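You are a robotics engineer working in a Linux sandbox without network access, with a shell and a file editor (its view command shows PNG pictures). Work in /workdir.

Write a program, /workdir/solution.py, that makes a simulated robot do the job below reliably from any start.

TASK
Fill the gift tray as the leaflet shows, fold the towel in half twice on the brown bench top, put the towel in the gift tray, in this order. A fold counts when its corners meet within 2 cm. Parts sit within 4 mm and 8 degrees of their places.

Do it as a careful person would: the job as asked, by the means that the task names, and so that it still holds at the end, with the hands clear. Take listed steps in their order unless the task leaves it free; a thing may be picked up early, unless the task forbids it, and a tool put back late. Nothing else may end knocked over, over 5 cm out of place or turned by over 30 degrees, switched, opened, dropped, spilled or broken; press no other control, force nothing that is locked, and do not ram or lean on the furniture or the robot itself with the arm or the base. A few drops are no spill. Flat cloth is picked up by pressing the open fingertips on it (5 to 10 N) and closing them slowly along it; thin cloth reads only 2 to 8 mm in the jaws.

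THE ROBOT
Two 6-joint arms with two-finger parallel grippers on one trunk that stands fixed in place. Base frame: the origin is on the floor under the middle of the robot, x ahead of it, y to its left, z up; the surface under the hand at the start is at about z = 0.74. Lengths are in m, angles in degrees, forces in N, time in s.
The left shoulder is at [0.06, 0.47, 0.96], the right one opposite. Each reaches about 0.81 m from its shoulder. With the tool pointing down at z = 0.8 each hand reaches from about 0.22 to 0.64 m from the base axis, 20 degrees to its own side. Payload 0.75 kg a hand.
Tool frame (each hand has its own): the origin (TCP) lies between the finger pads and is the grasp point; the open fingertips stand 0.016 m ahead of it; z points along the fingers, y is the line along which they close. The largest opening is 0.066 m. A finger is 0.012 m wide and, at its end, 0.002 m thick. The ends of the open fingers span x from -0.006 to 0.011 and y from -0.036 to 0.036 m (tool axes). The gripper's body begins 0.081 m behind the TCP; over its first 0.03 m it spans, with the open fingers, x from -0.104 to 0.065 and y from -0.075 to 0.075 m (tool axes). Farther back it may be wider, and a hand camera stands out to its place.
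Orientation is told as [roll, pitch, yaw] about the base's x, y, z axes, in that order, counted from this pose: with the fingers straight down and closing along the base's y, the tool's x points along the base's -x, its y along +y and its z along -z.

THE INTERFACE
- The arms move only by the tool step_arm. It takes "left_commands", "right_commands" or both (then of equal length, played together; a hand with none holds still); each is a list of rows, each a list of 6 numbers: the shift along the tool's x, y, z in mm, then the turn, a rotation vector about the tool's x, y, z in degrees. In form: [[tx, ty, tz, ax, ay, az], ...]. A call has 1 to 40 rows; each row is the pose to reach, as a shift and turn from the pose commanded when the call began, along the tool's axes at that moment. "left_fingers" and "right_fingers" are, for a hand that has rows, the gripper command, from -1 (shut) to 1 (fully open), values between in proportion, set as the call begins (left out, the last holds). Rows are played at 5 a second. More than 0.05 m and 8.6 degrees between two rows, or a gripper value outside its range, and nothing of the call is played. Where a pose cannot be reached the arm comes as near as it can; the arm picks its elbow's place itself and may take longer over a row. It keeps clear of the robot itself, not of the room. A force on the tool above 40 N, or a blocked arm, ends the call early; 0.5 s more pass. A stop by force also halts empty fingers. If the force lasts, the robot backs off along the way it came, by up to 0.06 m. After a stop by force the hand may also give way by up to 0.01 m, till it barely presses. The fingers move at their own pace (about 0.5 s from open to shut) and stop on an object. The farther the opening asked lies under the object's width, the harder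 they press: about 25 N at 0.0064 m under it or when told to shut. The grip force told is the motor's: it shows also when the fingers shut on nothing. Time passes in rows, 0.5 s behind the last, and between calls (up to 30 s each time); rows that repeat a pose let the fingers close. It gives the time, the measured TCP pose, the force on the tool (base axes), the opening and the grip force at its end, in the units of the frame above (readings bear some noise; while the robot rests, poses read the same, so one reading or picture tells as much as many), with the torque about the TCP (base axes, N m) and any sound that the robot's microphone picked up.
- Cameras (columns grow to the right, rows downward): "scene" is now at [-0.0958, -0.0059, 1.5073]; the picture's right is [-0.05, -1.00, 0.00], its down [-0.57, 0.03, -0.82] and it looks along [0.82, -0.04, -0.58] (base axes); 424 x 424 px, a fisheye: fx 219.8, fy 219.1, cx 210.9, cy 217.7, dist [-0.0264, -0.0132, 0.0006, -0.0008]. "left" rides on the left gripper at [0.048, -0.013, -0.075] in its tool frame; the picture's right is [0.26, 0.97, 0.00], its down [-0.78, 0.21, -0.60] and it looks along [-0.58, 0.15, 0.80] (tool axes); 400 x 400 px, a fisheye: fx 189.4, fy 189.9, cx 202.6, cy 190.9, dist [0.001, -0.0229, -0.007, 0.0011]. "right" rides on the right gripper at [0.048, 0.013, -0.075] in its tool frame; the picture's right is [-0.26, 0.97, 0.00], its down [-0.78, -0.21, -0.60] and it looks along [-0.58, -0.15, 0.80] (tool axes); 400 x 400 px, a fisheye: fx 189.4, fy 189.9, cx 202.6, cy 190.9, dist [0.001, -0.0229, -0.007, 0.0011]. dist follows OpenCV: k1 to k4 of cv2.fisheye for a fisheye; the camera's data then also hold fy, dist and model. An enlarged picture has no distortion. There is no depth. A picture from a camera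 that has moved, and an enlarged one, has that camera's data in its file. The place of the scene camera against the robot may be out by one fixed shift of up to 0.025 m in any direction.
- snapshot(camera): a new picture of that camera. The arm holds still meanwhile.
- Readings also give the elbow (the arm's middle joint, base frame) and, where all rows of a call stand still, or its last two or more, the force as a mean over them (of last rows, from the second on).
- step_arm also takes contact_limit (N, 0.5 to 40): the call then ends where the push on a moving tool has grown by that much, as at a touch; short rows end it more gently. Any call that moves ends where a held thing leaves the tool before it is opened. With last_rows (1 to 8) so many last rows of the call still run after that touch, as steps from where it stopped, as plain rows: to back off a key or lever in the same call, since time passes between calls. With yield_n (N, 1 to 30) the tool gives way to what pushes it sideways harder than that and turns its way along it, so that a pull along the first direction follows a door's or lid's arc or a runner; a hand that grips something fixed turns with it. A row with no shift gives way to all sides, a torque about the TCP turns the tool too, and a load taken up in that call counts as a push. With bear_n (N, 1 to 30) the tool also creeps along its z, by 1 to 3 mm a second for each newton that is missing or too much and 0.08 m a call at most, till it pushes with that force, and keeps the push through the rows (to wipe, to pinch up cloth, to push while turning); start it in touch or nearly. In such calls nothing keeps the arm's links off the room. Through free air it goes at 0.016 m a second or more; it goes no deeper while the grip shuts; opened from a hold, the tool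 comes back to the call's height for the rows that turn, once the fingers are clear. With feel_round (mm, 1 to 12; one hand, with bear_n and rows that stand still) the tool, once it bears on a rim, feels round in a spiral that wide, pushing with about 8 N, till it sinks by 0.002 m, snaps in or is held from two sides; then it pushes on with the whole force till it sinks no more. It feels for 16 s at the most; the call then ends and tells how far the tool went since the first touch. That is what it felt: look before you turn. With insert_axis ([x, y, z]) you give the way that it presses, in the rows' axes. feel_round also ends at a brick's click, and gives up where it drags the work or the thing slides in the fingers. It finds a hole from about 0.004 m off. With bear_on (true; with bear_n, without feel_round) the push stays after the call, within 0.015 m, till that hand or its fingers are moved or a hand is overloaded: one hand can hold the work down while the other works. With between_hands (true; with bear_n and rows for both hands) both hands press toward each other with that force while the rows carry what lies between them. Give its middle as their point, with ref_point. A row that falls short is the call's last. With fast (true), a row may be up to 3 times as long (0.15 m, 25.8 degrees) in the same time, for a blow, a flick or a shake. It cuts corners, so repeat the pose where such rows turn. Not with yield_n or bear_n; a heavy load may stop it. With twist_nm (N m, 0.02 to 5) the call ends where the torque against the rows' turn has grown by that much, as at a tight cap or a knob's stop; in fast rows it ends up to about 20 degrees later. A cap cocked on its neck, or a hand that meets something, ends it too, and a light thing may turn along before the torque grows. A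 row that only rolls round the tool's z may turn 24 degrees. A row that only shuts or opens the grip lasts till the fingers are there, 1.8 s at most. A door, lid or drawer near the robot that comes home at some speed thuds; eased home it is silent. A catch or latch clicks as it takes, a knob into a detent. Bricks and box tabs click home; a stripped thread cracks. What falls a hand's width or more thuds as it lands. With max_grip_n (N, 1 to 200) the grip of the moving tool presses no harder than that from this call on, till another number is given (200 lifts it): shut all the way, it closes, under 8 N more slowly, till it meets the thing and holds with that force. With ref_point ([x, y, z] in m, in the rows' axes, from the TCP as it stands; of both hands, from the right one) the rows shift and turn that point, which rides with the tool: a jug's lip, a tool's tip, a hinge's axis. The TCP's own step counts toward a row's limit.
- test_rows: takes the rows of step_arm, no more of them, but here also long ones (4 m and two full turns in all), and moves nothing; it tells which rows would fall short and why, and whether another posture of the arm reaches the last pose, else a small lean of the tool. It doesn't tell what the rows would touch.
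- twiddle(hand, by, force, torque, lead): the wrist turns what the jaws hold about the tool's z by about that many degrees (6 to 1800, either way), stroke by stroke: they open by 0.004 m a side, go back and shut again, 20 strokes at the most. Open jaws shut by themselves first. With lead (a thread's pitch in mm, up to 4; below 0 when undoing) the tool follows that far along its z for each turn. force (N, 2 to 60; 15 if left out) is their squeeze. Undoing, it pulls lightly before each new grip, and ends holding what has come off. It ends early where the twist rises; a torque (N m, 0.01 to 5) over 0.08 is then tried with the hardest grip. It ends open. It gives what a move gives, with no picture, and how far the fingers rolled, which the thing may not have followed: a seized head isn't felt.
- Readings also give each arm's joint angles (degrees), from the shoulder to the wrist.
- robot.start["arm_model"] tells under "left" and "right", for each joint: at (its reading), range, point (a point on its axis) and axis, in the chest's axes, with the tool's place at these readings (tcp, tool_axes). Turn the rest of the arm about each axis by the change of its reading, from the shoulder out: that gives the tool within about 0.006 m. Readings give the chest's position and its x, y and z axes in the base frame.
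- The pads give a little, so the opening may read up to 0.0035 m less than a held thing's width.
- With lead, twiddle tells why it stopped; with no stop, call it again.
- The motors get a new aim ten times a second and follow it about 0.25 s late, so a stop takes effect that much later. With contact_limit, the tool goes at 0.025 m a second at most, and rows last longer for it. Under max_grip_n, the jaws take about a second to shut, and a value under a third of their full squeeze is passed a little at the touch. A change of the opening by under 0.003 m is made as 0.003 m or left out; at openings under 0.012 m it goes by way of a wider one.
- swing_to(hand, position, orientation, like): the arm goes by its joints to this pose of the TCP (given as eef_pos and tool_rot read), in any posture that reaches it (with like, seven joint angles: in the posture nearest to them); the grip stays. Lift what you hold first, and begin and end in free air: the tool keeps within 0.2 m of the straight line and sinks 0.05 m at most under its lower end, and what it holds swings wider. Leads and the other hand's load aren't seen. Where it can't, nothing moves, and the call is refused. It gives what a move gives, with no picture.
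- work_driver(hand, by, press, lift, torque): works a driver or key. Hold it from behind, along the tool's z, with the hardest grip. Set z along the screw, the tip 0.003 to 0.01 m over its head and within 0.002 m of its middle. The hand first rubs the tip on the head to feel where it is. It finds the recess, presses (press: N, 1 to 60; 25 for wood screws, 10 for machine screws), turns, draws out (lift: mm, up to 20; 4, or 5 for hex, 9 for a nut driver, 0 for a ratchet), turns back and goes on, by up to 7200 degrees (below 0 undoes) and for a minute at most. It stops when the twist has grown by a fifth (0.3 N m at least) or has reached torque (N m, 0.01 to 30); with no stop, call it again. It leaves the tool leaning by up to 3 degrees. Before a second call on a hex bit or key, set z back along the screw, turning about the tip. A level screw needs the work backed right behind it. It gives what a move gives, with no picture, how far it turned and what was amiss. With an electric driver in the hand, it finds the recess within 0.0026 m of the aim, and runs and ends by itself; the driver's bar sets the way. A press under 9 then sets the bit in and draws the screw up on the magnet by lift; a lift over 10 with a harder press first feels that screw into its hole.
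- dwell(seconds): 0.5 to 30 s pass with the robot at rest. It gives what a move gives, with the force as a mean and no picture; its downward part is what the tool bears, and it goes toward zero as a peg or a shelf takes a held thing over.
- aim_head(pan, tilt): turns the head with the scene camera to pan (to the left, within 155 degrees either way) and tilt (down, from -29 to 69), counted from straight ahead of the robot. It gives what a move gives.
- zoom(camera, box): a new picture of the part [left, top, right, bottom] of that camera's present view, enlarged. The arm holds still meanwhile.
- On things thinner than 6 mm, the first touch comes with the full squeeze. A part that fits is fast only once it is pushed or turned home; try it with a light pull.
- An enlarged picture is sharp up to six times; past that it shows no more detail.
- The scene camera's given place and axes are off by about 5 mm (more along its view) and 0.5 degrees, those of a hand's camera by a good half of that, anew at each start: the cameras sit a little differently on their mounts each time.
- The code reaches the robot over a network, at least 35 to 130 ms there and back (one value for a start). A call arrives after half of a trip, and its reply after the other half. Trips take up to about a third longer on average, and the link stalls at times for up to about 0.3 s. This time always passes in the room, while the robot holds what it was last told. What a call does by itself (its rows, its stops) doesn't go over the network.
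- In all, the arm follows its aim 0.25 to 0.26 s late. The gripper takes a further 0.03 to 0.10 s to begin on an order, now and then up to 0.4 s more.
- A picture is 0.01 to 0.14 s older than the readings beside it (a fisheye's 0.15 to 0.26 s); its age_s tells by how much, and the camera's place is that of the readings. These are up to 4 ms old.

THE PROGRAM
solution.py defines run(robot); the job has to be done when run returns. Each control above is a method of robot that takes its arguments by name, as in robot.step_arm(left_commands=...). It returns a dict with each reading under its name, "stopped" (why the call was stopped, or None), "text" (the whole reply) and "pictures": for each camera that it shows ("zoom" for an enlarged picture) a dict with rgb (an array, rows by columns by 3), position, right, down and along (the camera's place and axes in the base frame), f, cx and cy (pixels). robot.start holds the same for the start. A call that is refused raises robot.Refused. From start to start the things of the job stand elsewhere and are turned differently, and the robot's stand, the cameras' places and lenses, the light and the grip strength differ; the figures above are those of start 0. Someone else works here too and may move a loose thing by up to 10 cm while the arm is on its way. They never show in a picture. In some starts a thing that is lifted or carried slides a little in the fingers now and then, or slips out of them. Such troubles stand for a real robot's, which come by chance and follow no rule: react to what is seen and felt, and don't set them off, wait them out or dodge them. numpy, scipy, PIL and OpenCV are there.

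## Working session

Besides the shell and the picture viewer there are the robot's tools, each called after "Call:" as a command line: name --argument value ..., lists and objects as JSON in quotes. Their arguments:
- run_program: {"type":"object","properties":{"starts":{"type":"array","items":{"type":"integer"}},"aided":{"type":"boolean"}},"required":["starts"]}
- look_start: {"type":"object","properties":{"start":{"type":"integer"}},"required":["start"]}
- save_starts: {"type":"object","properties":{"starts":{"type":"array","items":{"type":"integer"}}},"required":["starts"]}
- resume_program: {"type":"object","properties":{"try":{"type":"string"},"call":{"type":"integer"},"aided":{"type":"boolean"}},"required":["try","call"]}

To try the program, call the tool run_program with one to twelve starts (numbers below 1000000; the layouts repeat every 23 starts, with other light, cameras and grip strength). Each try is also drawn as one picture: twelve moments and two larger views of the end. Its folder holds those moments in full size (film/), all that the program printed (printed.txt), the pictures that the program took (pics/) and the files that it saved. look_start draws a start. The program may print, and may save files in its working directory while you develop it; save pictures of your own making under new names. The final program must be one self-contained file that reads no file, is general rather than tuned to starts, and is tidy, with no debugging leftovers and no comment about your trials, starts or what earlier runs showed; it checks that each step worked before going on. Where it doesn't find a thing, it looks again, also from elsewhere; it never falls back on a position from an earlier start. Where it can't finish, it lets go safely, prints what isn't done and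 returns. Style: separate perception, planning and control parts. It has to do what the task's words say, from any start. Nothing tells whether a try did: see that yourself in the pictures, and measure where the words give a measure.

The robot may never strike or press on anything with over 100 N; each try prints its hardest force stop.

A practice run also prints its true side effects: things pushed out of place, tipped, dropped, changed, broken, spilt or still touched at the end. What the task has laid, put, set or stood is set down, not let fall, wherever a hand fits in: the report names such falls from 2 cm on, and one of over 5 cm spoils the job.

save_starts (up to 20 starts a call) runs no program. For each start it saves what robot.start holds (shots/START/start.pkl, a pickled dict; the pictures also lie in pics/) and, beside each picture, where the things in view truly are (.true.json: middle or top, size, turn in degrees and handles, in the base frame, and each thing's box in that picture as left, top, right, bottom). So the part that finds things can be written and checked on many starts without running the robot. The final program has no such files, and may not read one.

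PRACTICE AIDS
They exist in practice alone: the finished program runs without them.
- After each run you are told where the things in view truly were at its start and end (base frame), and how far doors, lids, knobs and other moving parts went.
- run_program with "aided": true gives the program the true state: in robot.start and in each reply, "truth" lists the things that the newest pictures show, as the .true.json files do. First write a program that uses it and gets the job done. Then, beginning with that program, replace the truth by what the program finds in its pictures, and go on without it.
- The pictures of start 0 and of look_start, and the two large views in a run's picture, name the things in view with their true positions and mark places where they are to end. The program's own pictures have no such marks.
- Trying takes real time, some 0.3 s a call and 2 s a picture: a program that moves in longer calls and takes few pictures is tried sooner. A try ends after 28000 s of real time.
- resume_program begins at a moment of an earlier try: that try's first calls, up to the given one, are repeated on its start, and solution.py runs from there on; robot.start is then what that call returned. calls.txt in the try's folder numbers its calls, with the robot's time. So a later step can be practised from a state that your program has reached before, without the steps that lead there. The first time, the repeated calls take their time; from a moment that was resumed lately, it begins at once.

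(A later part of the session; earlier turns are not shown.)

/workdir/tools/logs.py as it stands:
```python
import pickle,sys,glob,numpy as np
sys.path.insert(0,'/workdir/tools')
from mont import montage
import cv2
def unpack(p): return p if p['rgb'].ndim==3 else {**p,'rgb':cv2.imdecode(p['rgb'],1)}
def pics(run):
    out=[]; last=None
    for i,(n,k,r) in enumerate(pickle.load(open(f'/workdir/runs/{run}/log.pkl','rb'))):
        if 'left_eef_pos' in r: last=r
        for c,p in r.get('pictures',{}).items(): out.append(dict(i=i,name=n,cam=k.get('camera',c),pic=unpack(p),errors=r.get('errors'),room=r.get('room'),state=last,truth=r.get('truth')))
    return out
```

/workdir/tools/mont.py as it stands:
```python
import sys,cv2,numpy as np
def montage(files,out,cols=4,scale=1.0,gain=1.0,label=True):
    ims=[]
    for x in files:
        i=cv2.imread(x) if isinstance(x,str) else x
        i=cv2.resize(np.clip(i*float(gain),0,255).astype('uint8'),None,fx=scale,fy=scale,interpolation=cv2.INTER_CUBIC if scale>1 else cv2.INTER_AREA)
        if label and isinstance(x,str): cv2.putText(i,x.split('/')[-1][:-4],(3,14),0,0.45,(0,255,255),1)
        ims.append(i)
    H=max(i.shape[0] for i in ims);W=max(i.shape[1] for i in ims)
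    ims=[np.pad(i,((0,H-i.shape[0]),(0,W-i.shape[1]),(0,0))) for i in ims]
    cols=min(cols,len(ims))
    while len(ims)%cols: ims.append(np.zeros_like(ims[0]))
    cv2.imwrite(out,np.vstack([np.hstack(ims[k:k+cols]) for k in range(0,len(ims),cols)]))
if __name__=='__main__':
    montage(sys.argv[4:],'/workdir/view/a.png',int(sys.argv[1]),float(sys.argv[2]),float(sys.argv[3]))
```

```bash
cd /workdir && ls runs | tail -14; for s in 58 59 67; do echo "=== $s"; d=$(ls -d runs/092_start$s); grep -n "SHAPE" $d/notes.txt | head -1; awk '/SHAPE/{f=1} f' $d/notes.txt | cut -c1-230 | head -70; done
```

```text
090_start38
091_start33
092_start47
092_start48
092_start50
092_start52
092_start54
092_start57
092_start58
092_start59
092_start60
092_start62
092_start67
092_start68
=== 58
245:[265 464s] SHAPE 0 0.0504 (array([252.4, 465.8, 203.3, 223.5, 452.5, 213.4, 520.2, 434. ]), array([247.2, 249.4, 230.8, 269.7]), -5)
[265 464s] SHAPE 0 0.0504 (array([252.4, 465.8, 203.3, 223.5, 452.5, 213.4, 520.2, 434. ]), array([247.2, 249.4, 230.8, 269.7]), -5)
[265 464s] hems [(array([213.1, 227.8]), array([458.1, 215.3]), 0.245, 87), (array([213.1, 227.8]), array([382.7, 216.5]), 0.17, 86)]
[268 473s]    towel [[257, 470, 3], [342, 371, 3], [459, 218, 3], [216, 231, 3]]
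[268 473s] corner left [213.1 227.8] 42 [(array([350.1, 537.1]), -102, 1), (array([249.6, 462.1]), -42, 4), (array([216.8, 227.6]), 42, 6)]
[269 476s]   sink 0.04 [ 2.3 -3.   1.  -6.2 -9.5  2.9]
[270 478s]   sink 0.022 [-0.   0.4  1.2 -1.8 -5.9  0.7]
[271 480s]   sink 0.007 [-0.2  0.3  0.6  3.6  1.7 -3.7]
[272 482s]   pressed left 0.3078 [-1.9  2.6 -4.9] tilt 36.1906 reach 29.2614
[273 484s]   pinched left 0.003
[276 493s]   at [(17, 0.003, [266, -17, 19])]
[279 503s]    towel [[153, 428, 3], [343, 364, 3], [486, 13, 3], [267, -18, 24]]
[279 503s] corner right [494.3  -1.9] 140 [(array([488.3,   9.2]), 150, 5)]
[282 507s]    towel [[153, 428, 3], [343, 364, 3], [486, 12, 3], [267, -19, 24]]
[282 507s] corner right [488.3   9.2] 150 [(array([488.7,   8.4]), 149, 5)]
[283 509s]   sink 0.04 [ 0.3 -1.  -5.  -1.2  2.7 -1.4]
[284 511s]   sink 0.022 [ 0.9 -0.4 -1.7  0.6 -1.2 -3.7]
[285 513s]   sink 0.007 [-0.  -1.2 -3.9 -2.8  3.6 -1.7]
[286 515s]   pressed right -1.2213 [ 0.9 -1.  -0.5] tilt 36.1906 reach 14.0759
[287 518s]   pinched right 0.0023
[292 527s]   at [(14, 0.0329, [489, 7, 91])]
[296 533s]    towel [[153, 428, 3], [344, 365, 3], [484, 10, 12], [267, -19, 22]]
[296 533s] corner right [494.3  -1.9] 140 [(array([488.4,   7.5]), 147, 10)]
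[299 536s]    towel [[153, 428, 3], [344, 365, 3], [484, 10, 12], [267, -20, 22]]
[299 536s] corner right [488.4   7.5] 147 [(array([489. ,   7.4]), 147, 7)]
[300 538s]   sink 0.04 [-0.9  0.8  0.6  3.4 -3.2  1.8]
[301 540s]   sink 0.022 [ 0.8 -0.2 -1.6 -1.4 -0.6  2.2]
[302 542s]   sink 0.007 [ 0.5 -1.  -0.8 -1.  -0.1  1.7]
[303 544s]   pressed right -0.603 [-0.5 -1.8 -0.7] tilt 33.2131 reach 13.4401
[304 547s]   pinched right 0.0025
[308 562s]   at [(17, 0.003, [210, 94, 506]), (15, 0.0025, [268, -116, 505])]
[310 572s]   at [(19, 0.0028, [546, 187, 228]), (20, 0.0025, [605, -22, 228])]
[311 572s]    towel [[284, 132, 3], [348, -116, 3], [608, -25, 235], [545, 187, 232]]
[311 572s] hem [(array([280.8, 129.4]), array([ 347.4, -119.5]), 0.258, 15)]
[311 572s] site [326.2  40. ] 12.0 cost 2.664 0.0304
[312 581s]   at [(19, 0.0028, [224, 124, 505]), (22, 0.0025, [273, -87, 504])]
[314 591s]   at [(19, 0.0028, [564, 206, 229]), (17, 0.0025, [616, -6, 230])]
[315 591s]    towel [[303, 160, 3], [361, -90, 3], [619, -11, 237], [563, 205, 234]]
[315 591s] hem [(array([300.8, 157.5]), array([360.1, -93.1]), 0.258, 13)]
[315 591s] site [326.2  40. ] 12.0 cost 0.0374 0.0304
[316 596s]   at [(26, 0.003, [409, 157, 120]), (18, 0.0025, [449, -64, 120])]
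[318 598s]    towel [[303, 160, 3], [361, -90, 3], [455, -66, 128], [408, 158, 125]]
[318 598s] corner left [300.8 157.5] -32 [(array([530.1, 212.5]), -120, 5), (array([303.2, 157.8]), -32, 1)]
[320 599s]    towel [[303, 160, 3], [361, -90, 3], [455, -66, 127], [408, 157, 125]]
[320 599s] corner right [360.1 -93.1] 58 [(array([361.3, -93.9]), 60, 3)]
[321 603s]   at [(36, 0.0028, [342, 141, 21]), (17, 0.0025, [378, -81, 22])]
[322 603s] STAT land1 13 c2 [361, -90, 3] c1 [3, 257, 3] c3 [24, 3, 30] c4 [32, 231, 26] tips [[33, 229, 21], [18, 5, 22]] [0.0028, 0.0025] gaps [39, 24, 257, 228, 255, 233]
[325 611s]   at [(34, 0.0329, [325, 152, 109]), (16, 0.0324, [374, -101, 108])]
[328 618s]    towel [[305, 161, 3], [361, -91, 3], [361, -101, 11], [314, 146, 14]]
[328 618s] SHAPE 1 0.0657 (array([ 299.2,  156.6,  356.2, -109.1,  599.3,  -40.8,  538.2,  213.2]), array([271.7, 252.5, 261.2, 245.7]), 15)
[329 618s] STAT square 15 c2 [361, -91, 3] c1 [9, 258, 3] c3 [-3, -10, 11] c4 [14, 241, 14] tips [] [0.0329, 0.0324] gaps [17, 10, 258, 251, 268, 242]
[329 618s] cost 3.1909 0.5061 [  -2.2  -80.4    0.     0.     0.  -758.8]
[331 634s]   sink 0.025 [ 0.4 -1.2  0.8 -5.3 -3.   0.4]
[332 636s]   sink 0.01 [-0.1  0.2 -1.9  3.6  1.5 -0.9]
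[333 638s]   sink 0.0 [ 0.9 -0.3  2.8 -0.3 -3.4 -1.3]
[336 650s]   sink 0.025 [ 0.7 -1.1 -0.8  1.7  2.2  0.6]
[337 652s]   sink 0.01 [  0.3  -3.1  -4.2 -10.    3.4  -1. ]
[338 654s]   sink 0.0 [ 0.7 -0.3  0.1 -2.1 -1.9 -1.4]
[339 661s]   at [(20, 0.012, [427, 239, 4]), (13, 0.0115, [474, 30, 8])]
[340 664s]   at [(34, 0.0117, [425, 244, 63]), (14, 0.0115, [475, 28, 64])]
[344 675s]    towel [[272, 115, 3], [485, -31, 3], [492, -38, 10], [288, 107, 13]]
[344 675s] SHAPE 1 0.0659 (array([265.9, 108.5, 495.3, -45.8, 623.3, 162.8, 404.7, 312.2]), array([276.5, 244.8, 264.8, 246.4]), 57)
[345 675s] STAT square 57 c2 [485, -31, 3] c1 [7, 258, 3] c3 [-2, -10, 10] c4 [9, 240, 13] tips [] [0.0117, 0.0115] gaps [18, 10, 258, 250, 268, 241]
[345 675s] cost 0.6087 0.5061 [ -3.1  -1.    0.    0.    0.  -16. ]
[349 692s]    towel [[272, 115, 3], [485, -31, 3], [492, -38, 10], [288, 107, 13]]
[349 692s] corner stack right [265.9 108.5] [273.6 108.3]
[350 694s]   sink 0.046 [ 0.7  1.   0.7  4.1 -5.  -1.1]
[351 696s]   sink 0.028 [ 0.8  0.2  0.2  5.4 -2.4  1.7]
[352 699s]   sink 0.01 [ 1.2 -0.6 -1.1 -1.2 -0.7 -7.3]
[353 701s]   pressed right 1.9959 [ 2.1  0.4 -1.5] tilt 30.5551 reach 13.2444
[354 703s]   slid right [-4. -2. -1.] [-7.7, -13.3, 10.0]
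=== 59
251:[278 493s] SHAPE 0 0.0476 (array([472.9, 480.9, 405.4, 204.8, 652.2, 181.7, 712.4, 336.7]), array([284.2, 247.8, 166.2, 279.6]), -19)
[278 493s] SHAPE 0 0.0476 (array([472.9, 480.9, 405.4, 204.8, 652.2, 181.7, 712.4, 336.7]), array([284.2, 247.8, 166.2, 279.6]), -19)
[278 493s] hems [(array([411.3, 215.9]), array([658.6, 184.6]), 0.249, 83), (array([411.3, 215.9]), array([580., 188.]), 0.171, 81)]
[281 502s]    towel [[465, 442, 3], [545, 336, 3], [659, 185, 3], [413, 217, 3]]
[281 502s] corner left [411.3 215.9] 38 [(array([677.9, 396.7]), 195, 16), (array([413.7, 218.2]), 33, 11)]
[282 504s]   sink 0.04 [-0.9 -0.5 -1.2  1.5  4.7  1.3]
[283 506s]   sink 0.022 [-0.1  1.  -1.1  3.4  5.2  0.5]
[284 508s]   sink 0.007 [ 1.4  0.8 -3.1 -0.6 -6.   1.5]
[285 510s]   pressed left 1.0187 [-0.3  2.3 -0.5] tilt 3.989 reach 31.1831
[286 513s]   pinched left 0.0035
[289 521s]   at [(29, 0.0034, [267, 73, 19])]
[293 532s]    towel [[457, 450, 3], [523, 321, 3], [482, -22, 3], [267, 64, 26]]
[293 532s] corner right [474.6 -24.6] 111 [(array([479.2, -21.8]), 115, 3)]
[296 535s]    towel [[457, 450, 3], [522, 321, 3], [482, -22, 3], [267, 64, 26]]
[296 535s] corner right [479.2 -21.8] 115 [(array([478.8, -21.7]), 116, 4)]
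[297 537s]   sink 0.04 [-0.2 -0.5 -0.8  2.8 -3.1  0.5]
[298 539s]   sink 0.022 [-0.2 -1.  -2.6 -5.   4.5  0.9]
[299 541s]   sink 0.007 [ 0.5  0.1 -2.1  0.   1.1 -2.5]
[300 543s]   pressed right -0.9004 [-0.6 -1.3 -3.2] tilt 12.6364 reach 7.4745
[301 545s]   pinched right 0.0032
[305 558s]   at [(22, 0.0034, [230, 110, 501]), (8, 0.0032, [284, -96, 504])]
[307 568s]   at [(18, 0.0034, [562, 206, 229]), (20, 0.0032, [622, 1, 229])]
[308 568s]    towel [[329, 205, 3], [379, -45, 3], [626, -1, 233], [560, 206, 235]]
[308 568s] hem [(array([327.5, 205.8]), array([377.8, -43.3]), 0.254, 11)]
[308 568s] site [343.2  60. ] 12.0 cost 0.0738 0.0453
[309 573s]   at [(24, 0.0034, [437, 201, 119]), (19, 0.0028, [466, -15, 120])]
[311 574s]    towel [[329, 205, 3], [379, -45, 3], [469, -17, 123], [435, 199, 126]]
[311 574s] corner left [327.5 205.8] -34 [(array([579.6, 253.4]), -129, 5)]
[313 575s]    towel [[329, 205, 3], [379, -45, 3], [469, -17, 123], [435, 199, 126]]
[313 575s] corner right [377.8 -43.3] 56 [(array([378.1, -43.4]), 58, 3)]
[314 579s]   at [(35, 0.0034, [363, 185, 21]), (19, 0.0025, [392, -34, 16])]
[315 579s] STAT land1 11 c2 [379, -45, 3] c1 [1, 255, 3] c3 [17, 6, 20] c4 [27, 226, 28] tips [[30, 229, 21], [15, 8, 16]] [0.0034, 0.0025] gaps [39, 18, 255, 221, 250, 228]
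[318 586s]   at [(34, 0.0335, [351, 199, 110]), (20, 0.0335, [390, -50, 107])]
[321 594s]    towel [[329, 205, 3], [378, -45, 3], [377, -51, 6], [329, 194, 8]]
[321 594s] SHAPE 1 0.0629 (array([324.3, 204.8, 370.3, -52.5, 604.6,  -5.4, 566. , 246.8]), array([261.3, 239. , 255.1, 245.3]), 11)
[322 594s] STAT square 11 c2 [378, -45, 3] c1 [-2, 255, 3] c3 [-2, -6, 6] c4 [-4, 244, 8] tips [] [0.0335, 0.0335] gaps [11, 6, 255, 250, 260, 244]
[322 594s] cost inf 1.3092 [  -9.5  -61.    -0.     0.     0.  -966.7]
[324 608s]   sink 0.025 [-0.9  0.9 -2.7  6.6  6.5  1.5]
[325 610s]   sink 0.01 [ 0.9 -0.7 -0.4 -1.5 -0.8  1. ]
[326 612s]   sink 0.0 [ 1.7 -1.2  0.7 -4.9 -6.1  0.2]
[329 624s]   sink 0.025 [ 0.4 -0.5 -1.8 -1.9 -0.9  1.8]
[330 626s]   sink 0.01 [-1.7 -0.7 -0.9 -3.7  7.8 -9.8]
[331 628s]   sink 0.0 [ 0.2  2.1  0.8  9.6 -3.   1.1]
[332 636s]   at [(19, 0.0125, [439, 259, 7]), (6, 0.0125, [513, 60, 6])]
[333 639s]   at [(33, 0.0125, [434, 262, 66]), (7, 0.0125, [517, 55, 59])]
[337 649s]    towel [[309, 105, 3], [543, 2, 3], [548, -4, 6], [319, 97, 8]]
[337 649s] SHAPE 1 0.0641 (array([303.6, 105.2, 547.5,  -7.9, 638.7, 211.9, 405.8, 328.9]), array([268.9, 237.9, 260.6, 246. ]), 66)
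[338 649s] STAT square 66 c2 [543, 2, 3] c1 [1, 256, 3] c3 [-4, -7, 6] c4 [-2, 243, 8] tips [] [0.0125, 0.0125] gaps [13, 8, 256, 250, 263, 243]
[338 649s] cost 1.3675 1.3092 [-1.9  0.   0.   0.   0.   7.8]
[342 665s]    towel [[309, 105, 3], [543, 2, 3], [548, -4, 6], [319, 97, 8]]
[342 665s] corner stack right [303.6 105.2] [307.1 101.2]
[343 667s]   sink 0.046 [ 1.7  0.3  0.1  5.8 -4.  -1.8]
[344 669s]   sink 0.028 [ 1.8  0.8  1.3  6.2 -7.2 -2.3]
[345 671s]   sink 0.01 [ 1.2  1.2  0.2  5.2 -7.9 -2.8]
[346 673s]   pressed right 0.8746 [ 0.9  0.4 -4.1] tilt 33.4944 reach 9.443
[347 676s]   slid right [-4.  0. -4.] [-11.5, -17.4, 10.1]
[348 678s]   slid right [-5.  0. -4.] [-3.5, -5.4, 7.0]
[349 680s]   slid right [-7.  4. -4.] [-4.2, -5.7, 11.7]
[350 683s]   pinched right 0.0056
[355 691s]    towel [[348, 127, 7], [532, 2, 3], [536, -4, 6], [358, 120, 15]]
[355 691s] corner stack left [405.8 328.9] [411.2 330.5]
[356 694s]   sink 0.046 [-2.  -0.1 -2.7  1.7 12.1  5.9]
[357 696s]   sink 0.028 [ 0.9 -0.4 -2.5 -2.5  1.7 -3.4]
[358 698s]   sink 0.01 [-1.2  1.1 -2.4  1.8  2.7  1. ]
[359 700s]   pressed left -2.1125 [-2.4  1.4  0.8] tilt 4.0353 reach 25.2691
[360 702s]   pinched left 0.0046
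[363 704s] STAT nipped 66 c2 [535, 14, 3] c1 [28, 217, 6] c3 [-3, -7, 7] c4 [27, 205, 16] tips [[224, 231, 15], [31, 209, 4]] [0.0043, 0.0053] gaps [12, 7, 219, 214, 226, 207]
[364 711s]   at [(10, 0.0041, [429, 68, 96]), (27, 0.0042, [499, 239, 94])]
[364 711s] Setback: the hands cannot take the towel that way.
[365 714s]   at [(26, 0.0042, [500, 236, 30]), (16, 0.0041, [428, 69, 32])]
[372 733s]    towel [[380, 65, 28], [557, 6, 3], [563, 1, 7], [397, 41, 39]]
=== 67
267:[296 518s] SHAPE 0 0.0491 (array([348.9, 520. , 281.2, 280.9, 524. , 246.2, 548.5, 470.2]), array([248.5, 245.2, 225.3, 205.8]), -11)
[296 518s] SHAPE 0 0.0491 (array([348.9, 520. , 281.2, 280.9, 524. , 246.2, 548.5, 470.2]), array([248.5, 245.2, 225.3, 205.8]), -11)
[296 518s] hems [(array([284.5, 285.4]), array([525.3, 254.2]), 0.243, 83), (array([284.5, 285.4]), array([452.1, 256.5]), 0.17, 80)]
[299 526s]    towel [[353, 523, 3], [425, 412, 3], [507, 255, 3], [285, 289, 3]]
[299 526s] corner left [284.5 285.4] 38 [(array([309.4, 429.9]), -11, 16), (array([287.2, 289.6]), 33, 4)]
[300 528s]   sink 0.04 [-0.8  1.  -0.7  5.4  4.4  0.6]
[301 530s]   sink 0.022 [-0.4  0.3 -0.7 -0.3  3.1 -1.4]
[302 532s]   sink 0.007 [-1.7  0.4 -1.6  0.4  4.7  0.1]
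[303 534s]   pressed left -1.3949 [-2.8  1.4 -2.6] tilt 4.9898 reach 23.4528
[304 537s]   pinched left 0.0033
[308 549s]   at [(14, 0.0024, [238, -80, 19])]
[311 558s]    towel [[216, 381, -76], [397, 432, 4], [473, -44, 3], [241, -83, 25]]
[311 558s] corner right [ 463.  -110.3] 127 []
[315 563s]    towel [[216, 381, -76], [397, 432, 4], [472, -45, 3], [241, -83, 25]]
[315 563s] corner right [ 463.  -110.3] 127 []
[315 563s] Setback: the towel's corner is not where it should be.
[316 565s]   at [(14, 0.0024, [237, -81, 27])]
[323 584s]    towel [[215, 379, -78], [394, 430, 4], [471, -47, 3], [229, -99, 12]]
[323 584s] SHAPE 0 0.1088 (array([ 215.9,  394.8,  211.9, -101.2,  470.2,  -51.1,  395.8,  433.5]), array([496. , 263.1, 490.3, 184.1]), 11)
[323 584s] hems [(array([ 230.8, -103.7]), array([471.2, -49.2]), 0.246, 103), (array([395. , 427.9]), array([212.6, 392.4]), 0.186, -79), (array([471.2, -49.2]), array([443.4, 118.9]), 0.17, -171), (array([395. , 427.9]), array([
[323 584s] Setback: the left hand does not reach the towel.
[325 584s]    towel [[215, 379, -78], [394, 430, 4], [471, -47, 3], [229, -99, 12]]
[325 584s] SHAPE 0 0.1088 (array([ 216. ,  394.8,  211.9, -101.3,  470.3,  -51.1,  395.8,  433.5]), array([496.1, 263.2, 490.3, 183.9]), 11)
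[325 584s] hems [(array([ 230.8, -103.7]), array([471. , -49.3]), 0.246, 103), (array([395. , 427.9]), array([212.7, 392.7]), 0.186, -79), (array([471. , -49.3]), array([443.4, 118.9]), 0.17, -171), (array([395. , 427.9]), array([
[325 584s] Setback: the left hand does not reach the towel.
[327 584s]    towel [[215, 379, -78], [394, 430, 4], [471, -47, 3], [229, -99, 12]]
[327 584s] SHAPE 0 0.1088 (array([ 214.8,  394.7,  212.1, -101.2,  470.3,  -51.1,  395.8,  433.4]), array([495.9, 262.9, 490.2, 185.1]), 11)
[327 584s] hems [(array([ 230.9, -103.7]), array([471.2, -49.2]), 0.246, 103), (array([395.1, 427.6]), array([212.6, 392.6]), 0.186, -79), (array([471.2, -49.2]), array([443.4, 118.9]), 0.17, -171), (array([395.1, 427.6]), array([
[327 584s] Setback: the left hand does not reach the towel.
[329 584s]    towel [[215, 379, -78], [394, 430, 4], [471, -47, 3], [229, -99, 12]]
[329 584s] SHAPE 0 0.1088 (array([ 216.1,  395. ,  211.9, -101.3,  470.2,  -51.1,  395.8,  433.3]), array([496.3, 263.2, 490.1, 183.7]), 11)
[329 584s] hems [(array([ 230.8, -103.7]), array([471.2, -49.2]), 0.247, 103), (array([395.1, 427.6]), array([212.6, 393.1]), 0.186, -79), (array([471.2, -49.2]), array([443.4, 118.9]), 0.17, -171), (array([395.1, 427.6]), array([
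[329 584s] Setback: the left hand does not reach the towel.
[331 584s]    towel [[215, 379, -78], [394, 430, 4], [471, -47, 3], [229, -99, 12]]
[331 584s] SHAPE 0 0.1088 (array([ 215.7,  395. ,  212. , -101.3,  470.3,  -51.1,  395.8,  433.3]), array([496.3, 263.1, 490.1, 184.1]), 11)
[331 584s] hems [(array([ 230.7, -103.8]), array([471.2, -49.2]), 0.247, 103), (array([395. , 427.6]), array([212.7, 393. ]), 0.186, -79), (array([471.2, -49.2]), array([443.4, 118.8]), 0.17, -171), (array([395. , 427.6]), array([
[331 584s] Setback: the left hand does not reach the towel.
[333 584s]    towel [[215, 379, -78], [394, 430, 4], [471, -47, 3], [229, -99, 12]]
[333 584s] SHAPE 0 0.1088 (array([ 215.9,  395. ,  211.8, -101.3,  470.3,  -51.1,  395.8,  433.3]), array([496.3, 263.3, 490.1, 183.9]), 11)
[333 584s] hems [(array([ 230.6, -103.6]), array([471.2, -49.2]), 0.247, 103), (array([395. , 427.9]), array([212.7, 393. ]), 0.186, -79), (array([471.2, -49.2]), array([443.4, 118.9]), 0.17, -171), (array([395. , 427.9]), array([
[333 584s] Setback: the left hand does not reach the towel.
[333 584s] Giving up: the left hand does not reach the towel.
[333 584s] Not done: fold the towel in half; fold the towel in half again; put the towel in the gift tray.
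[333 584s] real 624.8927 cpu 27.1724
```

```bash
cd /workdir && awk '/SHAPE 2/{f=1} f' runs/092_start58/notes.txt | cut -c1-260 | head -30; ls runs/092_start58 runs/092_start58/pics | tail -40; cat tools/dev.py
```

```text
[392 793s] SHAPE 2 0.0334 (array([391.2,  -3.2, 515.2, -60.2, 607.4, 174.9, 485.8, 226. ]), array([136.4, 252.5, 131.9, 247.9]), 68)
[393 793s] STAT packet 68 c2 [510, -35, 3] c1 [-5, -5, 31] c3 [-3, -11, 10] c4 [-15, -6, 23] tips [] [0.0331, 0.0122] gaps [9, 11, 8, 13, 6, 16]
[394 793s] find tray (276, 284, array([ 2.2,  2.8, -0.5, -1.4,  0.5, -1.1]))
[394 793s] entry [ 498.8 -257.9] -165.7094
[394 793s] Setback: the right hand does not reach the towel.
[396 793s]    towel [[513, -42, 31], [510, -35, 3], [519, -42, 10], [510, -51, 23]]
[396 793s] SHAPE 2 0.0334 (array([391.3,  -3.1, 515.3, -60.4, 607.4, 174.8, 485.7, 225.8]), array([136.6, 252.5, 131.9, 247.6]), 68)
[397 793s] STAT packet 68 c2 [510, -35, 3] c1 [-5, -5, 31] c3 [-3, -11, 10] c4 [-15, -6, 23] tips [] [0.0331, 0.0122] gaps [9, 11, 8, 13, 6, 16]
[398 793s] find tray (277, 285, array([ 0.6,  1.5, -0.1, -2. ,  0.9, -0.5]))
[398 793s] entry [ 498.6 -258.2] -165.714
[398 793s] Setback: the right hand does not reach the towel.
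[400 793s]    towel [[513, -42, 31], [510, -35, 3], [519, -42, 10], [510, -51, 23]]
[400 793s] SHAPE 2 0.0334 (array([391.4,  -3. , 515.2, -60.3, 607.4, 174.8, 485.6, 225.9]), array([136.4, 252.5, 132.1, 247.5]), 68)
[401 793s] STAT packet 68 c2 [510, -35, 3] c1 [-5, -5, 31] c3 [-3, -11, 10] c4 [-15, -6, 23] tips [] [0.0331, 0.0122] gaps [9, 11, 8, 13, 6, 16]
[402 793s] find tray (275, 283, array([ 0.8,  1.5,  0. , -1.8,  1. , -0.4]))
[402 793s] entry [ 498.6 -258.2] -165.7127
[402 793s] Setback: the right hand does not reach the towel.
[404 793s]    towel [[513, -42, 31], [510, -35, 3], [519, -42, 10], [510, -51, 23]]
[404 793s] SHAPE 2 0.0334 (array([391.1,  -3. , 515.2, -60.2, 607.5, 174.9, 485.9, 225.8]), array([136.6, 252.5, 131.9, 247.7]), 68)
[405 793s] STAT packet 68 c2 [510, -35, 3] c1 [-5, -5, 31] c3 [-3, -11, 10] c4 [-15, -6, 23] tips [] [0.0331, 0.0122] gaps [9, 11, 8, 13, 6, 16]
[406 793s] find tray (274, 284, array([ 0.6,  1.3, -0. , -1.6,  0.7, -0.3]))
[406 793s] entry [ 498.6 -258.1] -165.707
[406 793s] Setback: the right hand does not reach the towel.
[408 793s]    towel [[513, -42, 31], [510, -35, 3], [519, -42, 10], [510, -51, 23]]
[408 793s] SHAPE 2 0.0334 (array([391.3,  -3.1, 515.2, -60.2, 607.4, 174.8, 485.9, 225.8]), array([136.4, 252.5, 131.8, 247.7]), 68)
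[409 793s] STAT packet 68 c2 [510, -35, 3] c1 [-5, -5, 31] c3 [-3, -11, 10] c4 [-15, -6, 23] tips [] [0.0331, 0.0122] gaps [9, 11, 8, 13, 6, 16]
[410 793s] find tray (276, 284, array([ 0.8,  1.7, -0.2, -2. ,  0.9, -0.6]))
[410 793s] entry [ 498.6 -258.2] -165.7135
[410 793s] Setback: the right hand does not reach the towel.
[412 793s]    towel [[513, -42, 31], [510, -35, 3], [519, -42, 10], [510, -51, 23]]
444_scene.json
444_scene.png
445_zoom.json
445_zoom.png
446_zoom.json
446_zoom.png
447_zoom.json
447_zoom.png
448_scene.json
448_scene.png
449_zoom.json
449_zoom.png
450_zoom.json
450_zoom.png
451_zoom.json
451_zoom.png
452_scene.json
452_scene.png
453_zoom.json
453_zoom.png
454_zoom.json
454_zoom.png
455_zoom.json
455_zoom.png
456_scene.json
456_scene.png
457_zoom.json
457_zoom.png
458_zoom.json
458_zoom.png
459_zoom.json
459_zoom.png
460_scene.json
460_scene.png
461_zoom.json
461_zoom.png
462_zoom.json
462_zoom.png
463_zoom.json
463_zoom.png
import glob,sys,pickle,time,json
sys.path.insert(0,'/workdir/tools')
exec(''.join(open(f).read() for f in sorted(glob.glob('/workdir/src/*.py'))))
del print
def note(*a): print("    ",*[round(float(x),4) if isinstance(x,(float,np.floating)) else x for x in a])
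from logs import pics
from mont import montage
np.set_printoptions(precision=1,suppress=True,linewidth=170)
NAMED={p.name:p for p in (*PARTS,LEAFLET)}; NAMED['tray']=TRAY
def true_pose(truth,name):
    for t in truth:
        if t['name']==name and 'centre' in t: return frame(t['centre'][:2]+[t['foot_top_z'][0]],about_z(np.radians(t['yaw'])))
def show(view,k=1.0,gain=110):
    im=np.clip(view.rgb[...,::-1]*gain*(0.5+0.5*view.open[...,None]),0,255).astype(np.uint8); return cv2.resize(im,None,fx=k,fy=k,interpolation=cv2.INTER_CUBIC)
def dot(im,u,k,col,r=14):
    if np.all(np.abs(u)<3000): cv2.circle(im,tuple((((np.asarray(u)+.5)*k-.5)*16).astype(int)),r,col,-1,cv2.LINE_AA,4)
def draw(view,items,k=1.0,im=None):
    if im is None: im=show(view,k)
    for model,pose in items:
        e=model.edges(apply(inverse(pose),view.eye)); sc=min(2,np.sqrt(view.focal[0]/190))
        for u in view.project(apply(pose,e.points)): dot(im,u,k,(255,0,255))
        P,px,n,_=match_edges(view,model,pose,2.5*sc); u=view.project(apply(pose,P)) if len(P) else []
        for a,b,c in zip(u,px,n):
            dot(im,a,k,(0,255,0) if abs((a-b)@c)<.9*sc else (255,255,0))
    return im
class Replay:
    """Rebuilds the program's state at a picture of a logged run."""
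    def __init__(s,run):
        s.P=pics(run); s.start={**s.P[0]['state'],'pictures':{p['cam']:p['pic'] for p in s.P if p['i']<=3*('base' in s.P[0]['state'])}}; s.Refused=Exception; s.place=Workplace(s)
        s.bal={}
        base=s.P[0]['state'].get('base')
        if base:
            s.place.calibration.mounts=base['mounts']; s.bal=dict(base['balances']); s.place.eyes.balances=dict(s.bal); return
        for p in s.P[3:]:
            if p['name']=='snapshot' and p['cam'] not in s.bal: s.at(p['i']); s.bal[p['cam']]=s.place.eyes.balances[p['cam']]=s.view.balance
    def at(s,i):
        p=s.p=[p for p in s.P if p['i']==i][0]; pl=s.place
        pl.calibration.errors=p['errors']; pl.arms.readings=p['state']; pl.room.poses={NAMED[k]:v for k,v in p['room'].items() if k in NAMED}
        s.view=pl.eyes._view(p['cam'],p['pic']); s.truth={t['name']:t for t in p['truth'] or [] if 'centre' in t}
        return s.view
    def true(s,part):
        t=s.truth[getattr(part,'name','gift tray')]; return frame(np.array(t['centre'])-part.middle,about_z(np.radians(t['yaw'])))
def plan_image(view,z=0.744,k=0.001,box=(0.15,0.75,-0.2,0.6)):
    xs=np.arange(box[1],box[0],-k); ys=np.arange(box[3],box[2],-k)
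    g=np.stack(np.broadcast_arrays(xs[:,None],ys,z),-1)
    return sample(show(view),view.project(g)), lambda p: np.array([(box[3]-p[1])/k,(box[1]-p[0])/k])
class Shot:
    def __init__(s,k):
        s.start=pickle.load(open(f'/workdir/shots/{k}/start.pkl','rb')); s.Refused=Exception; s.place=Workplace(s)
        s.view=s.place.eyes._view('scene',s.start['pictures']['scene'])
        s.truth={t['name']:t for t in json.load(open(f'/workdir/shots/{k}/pics/000_scene.true.json'))['things']}
```

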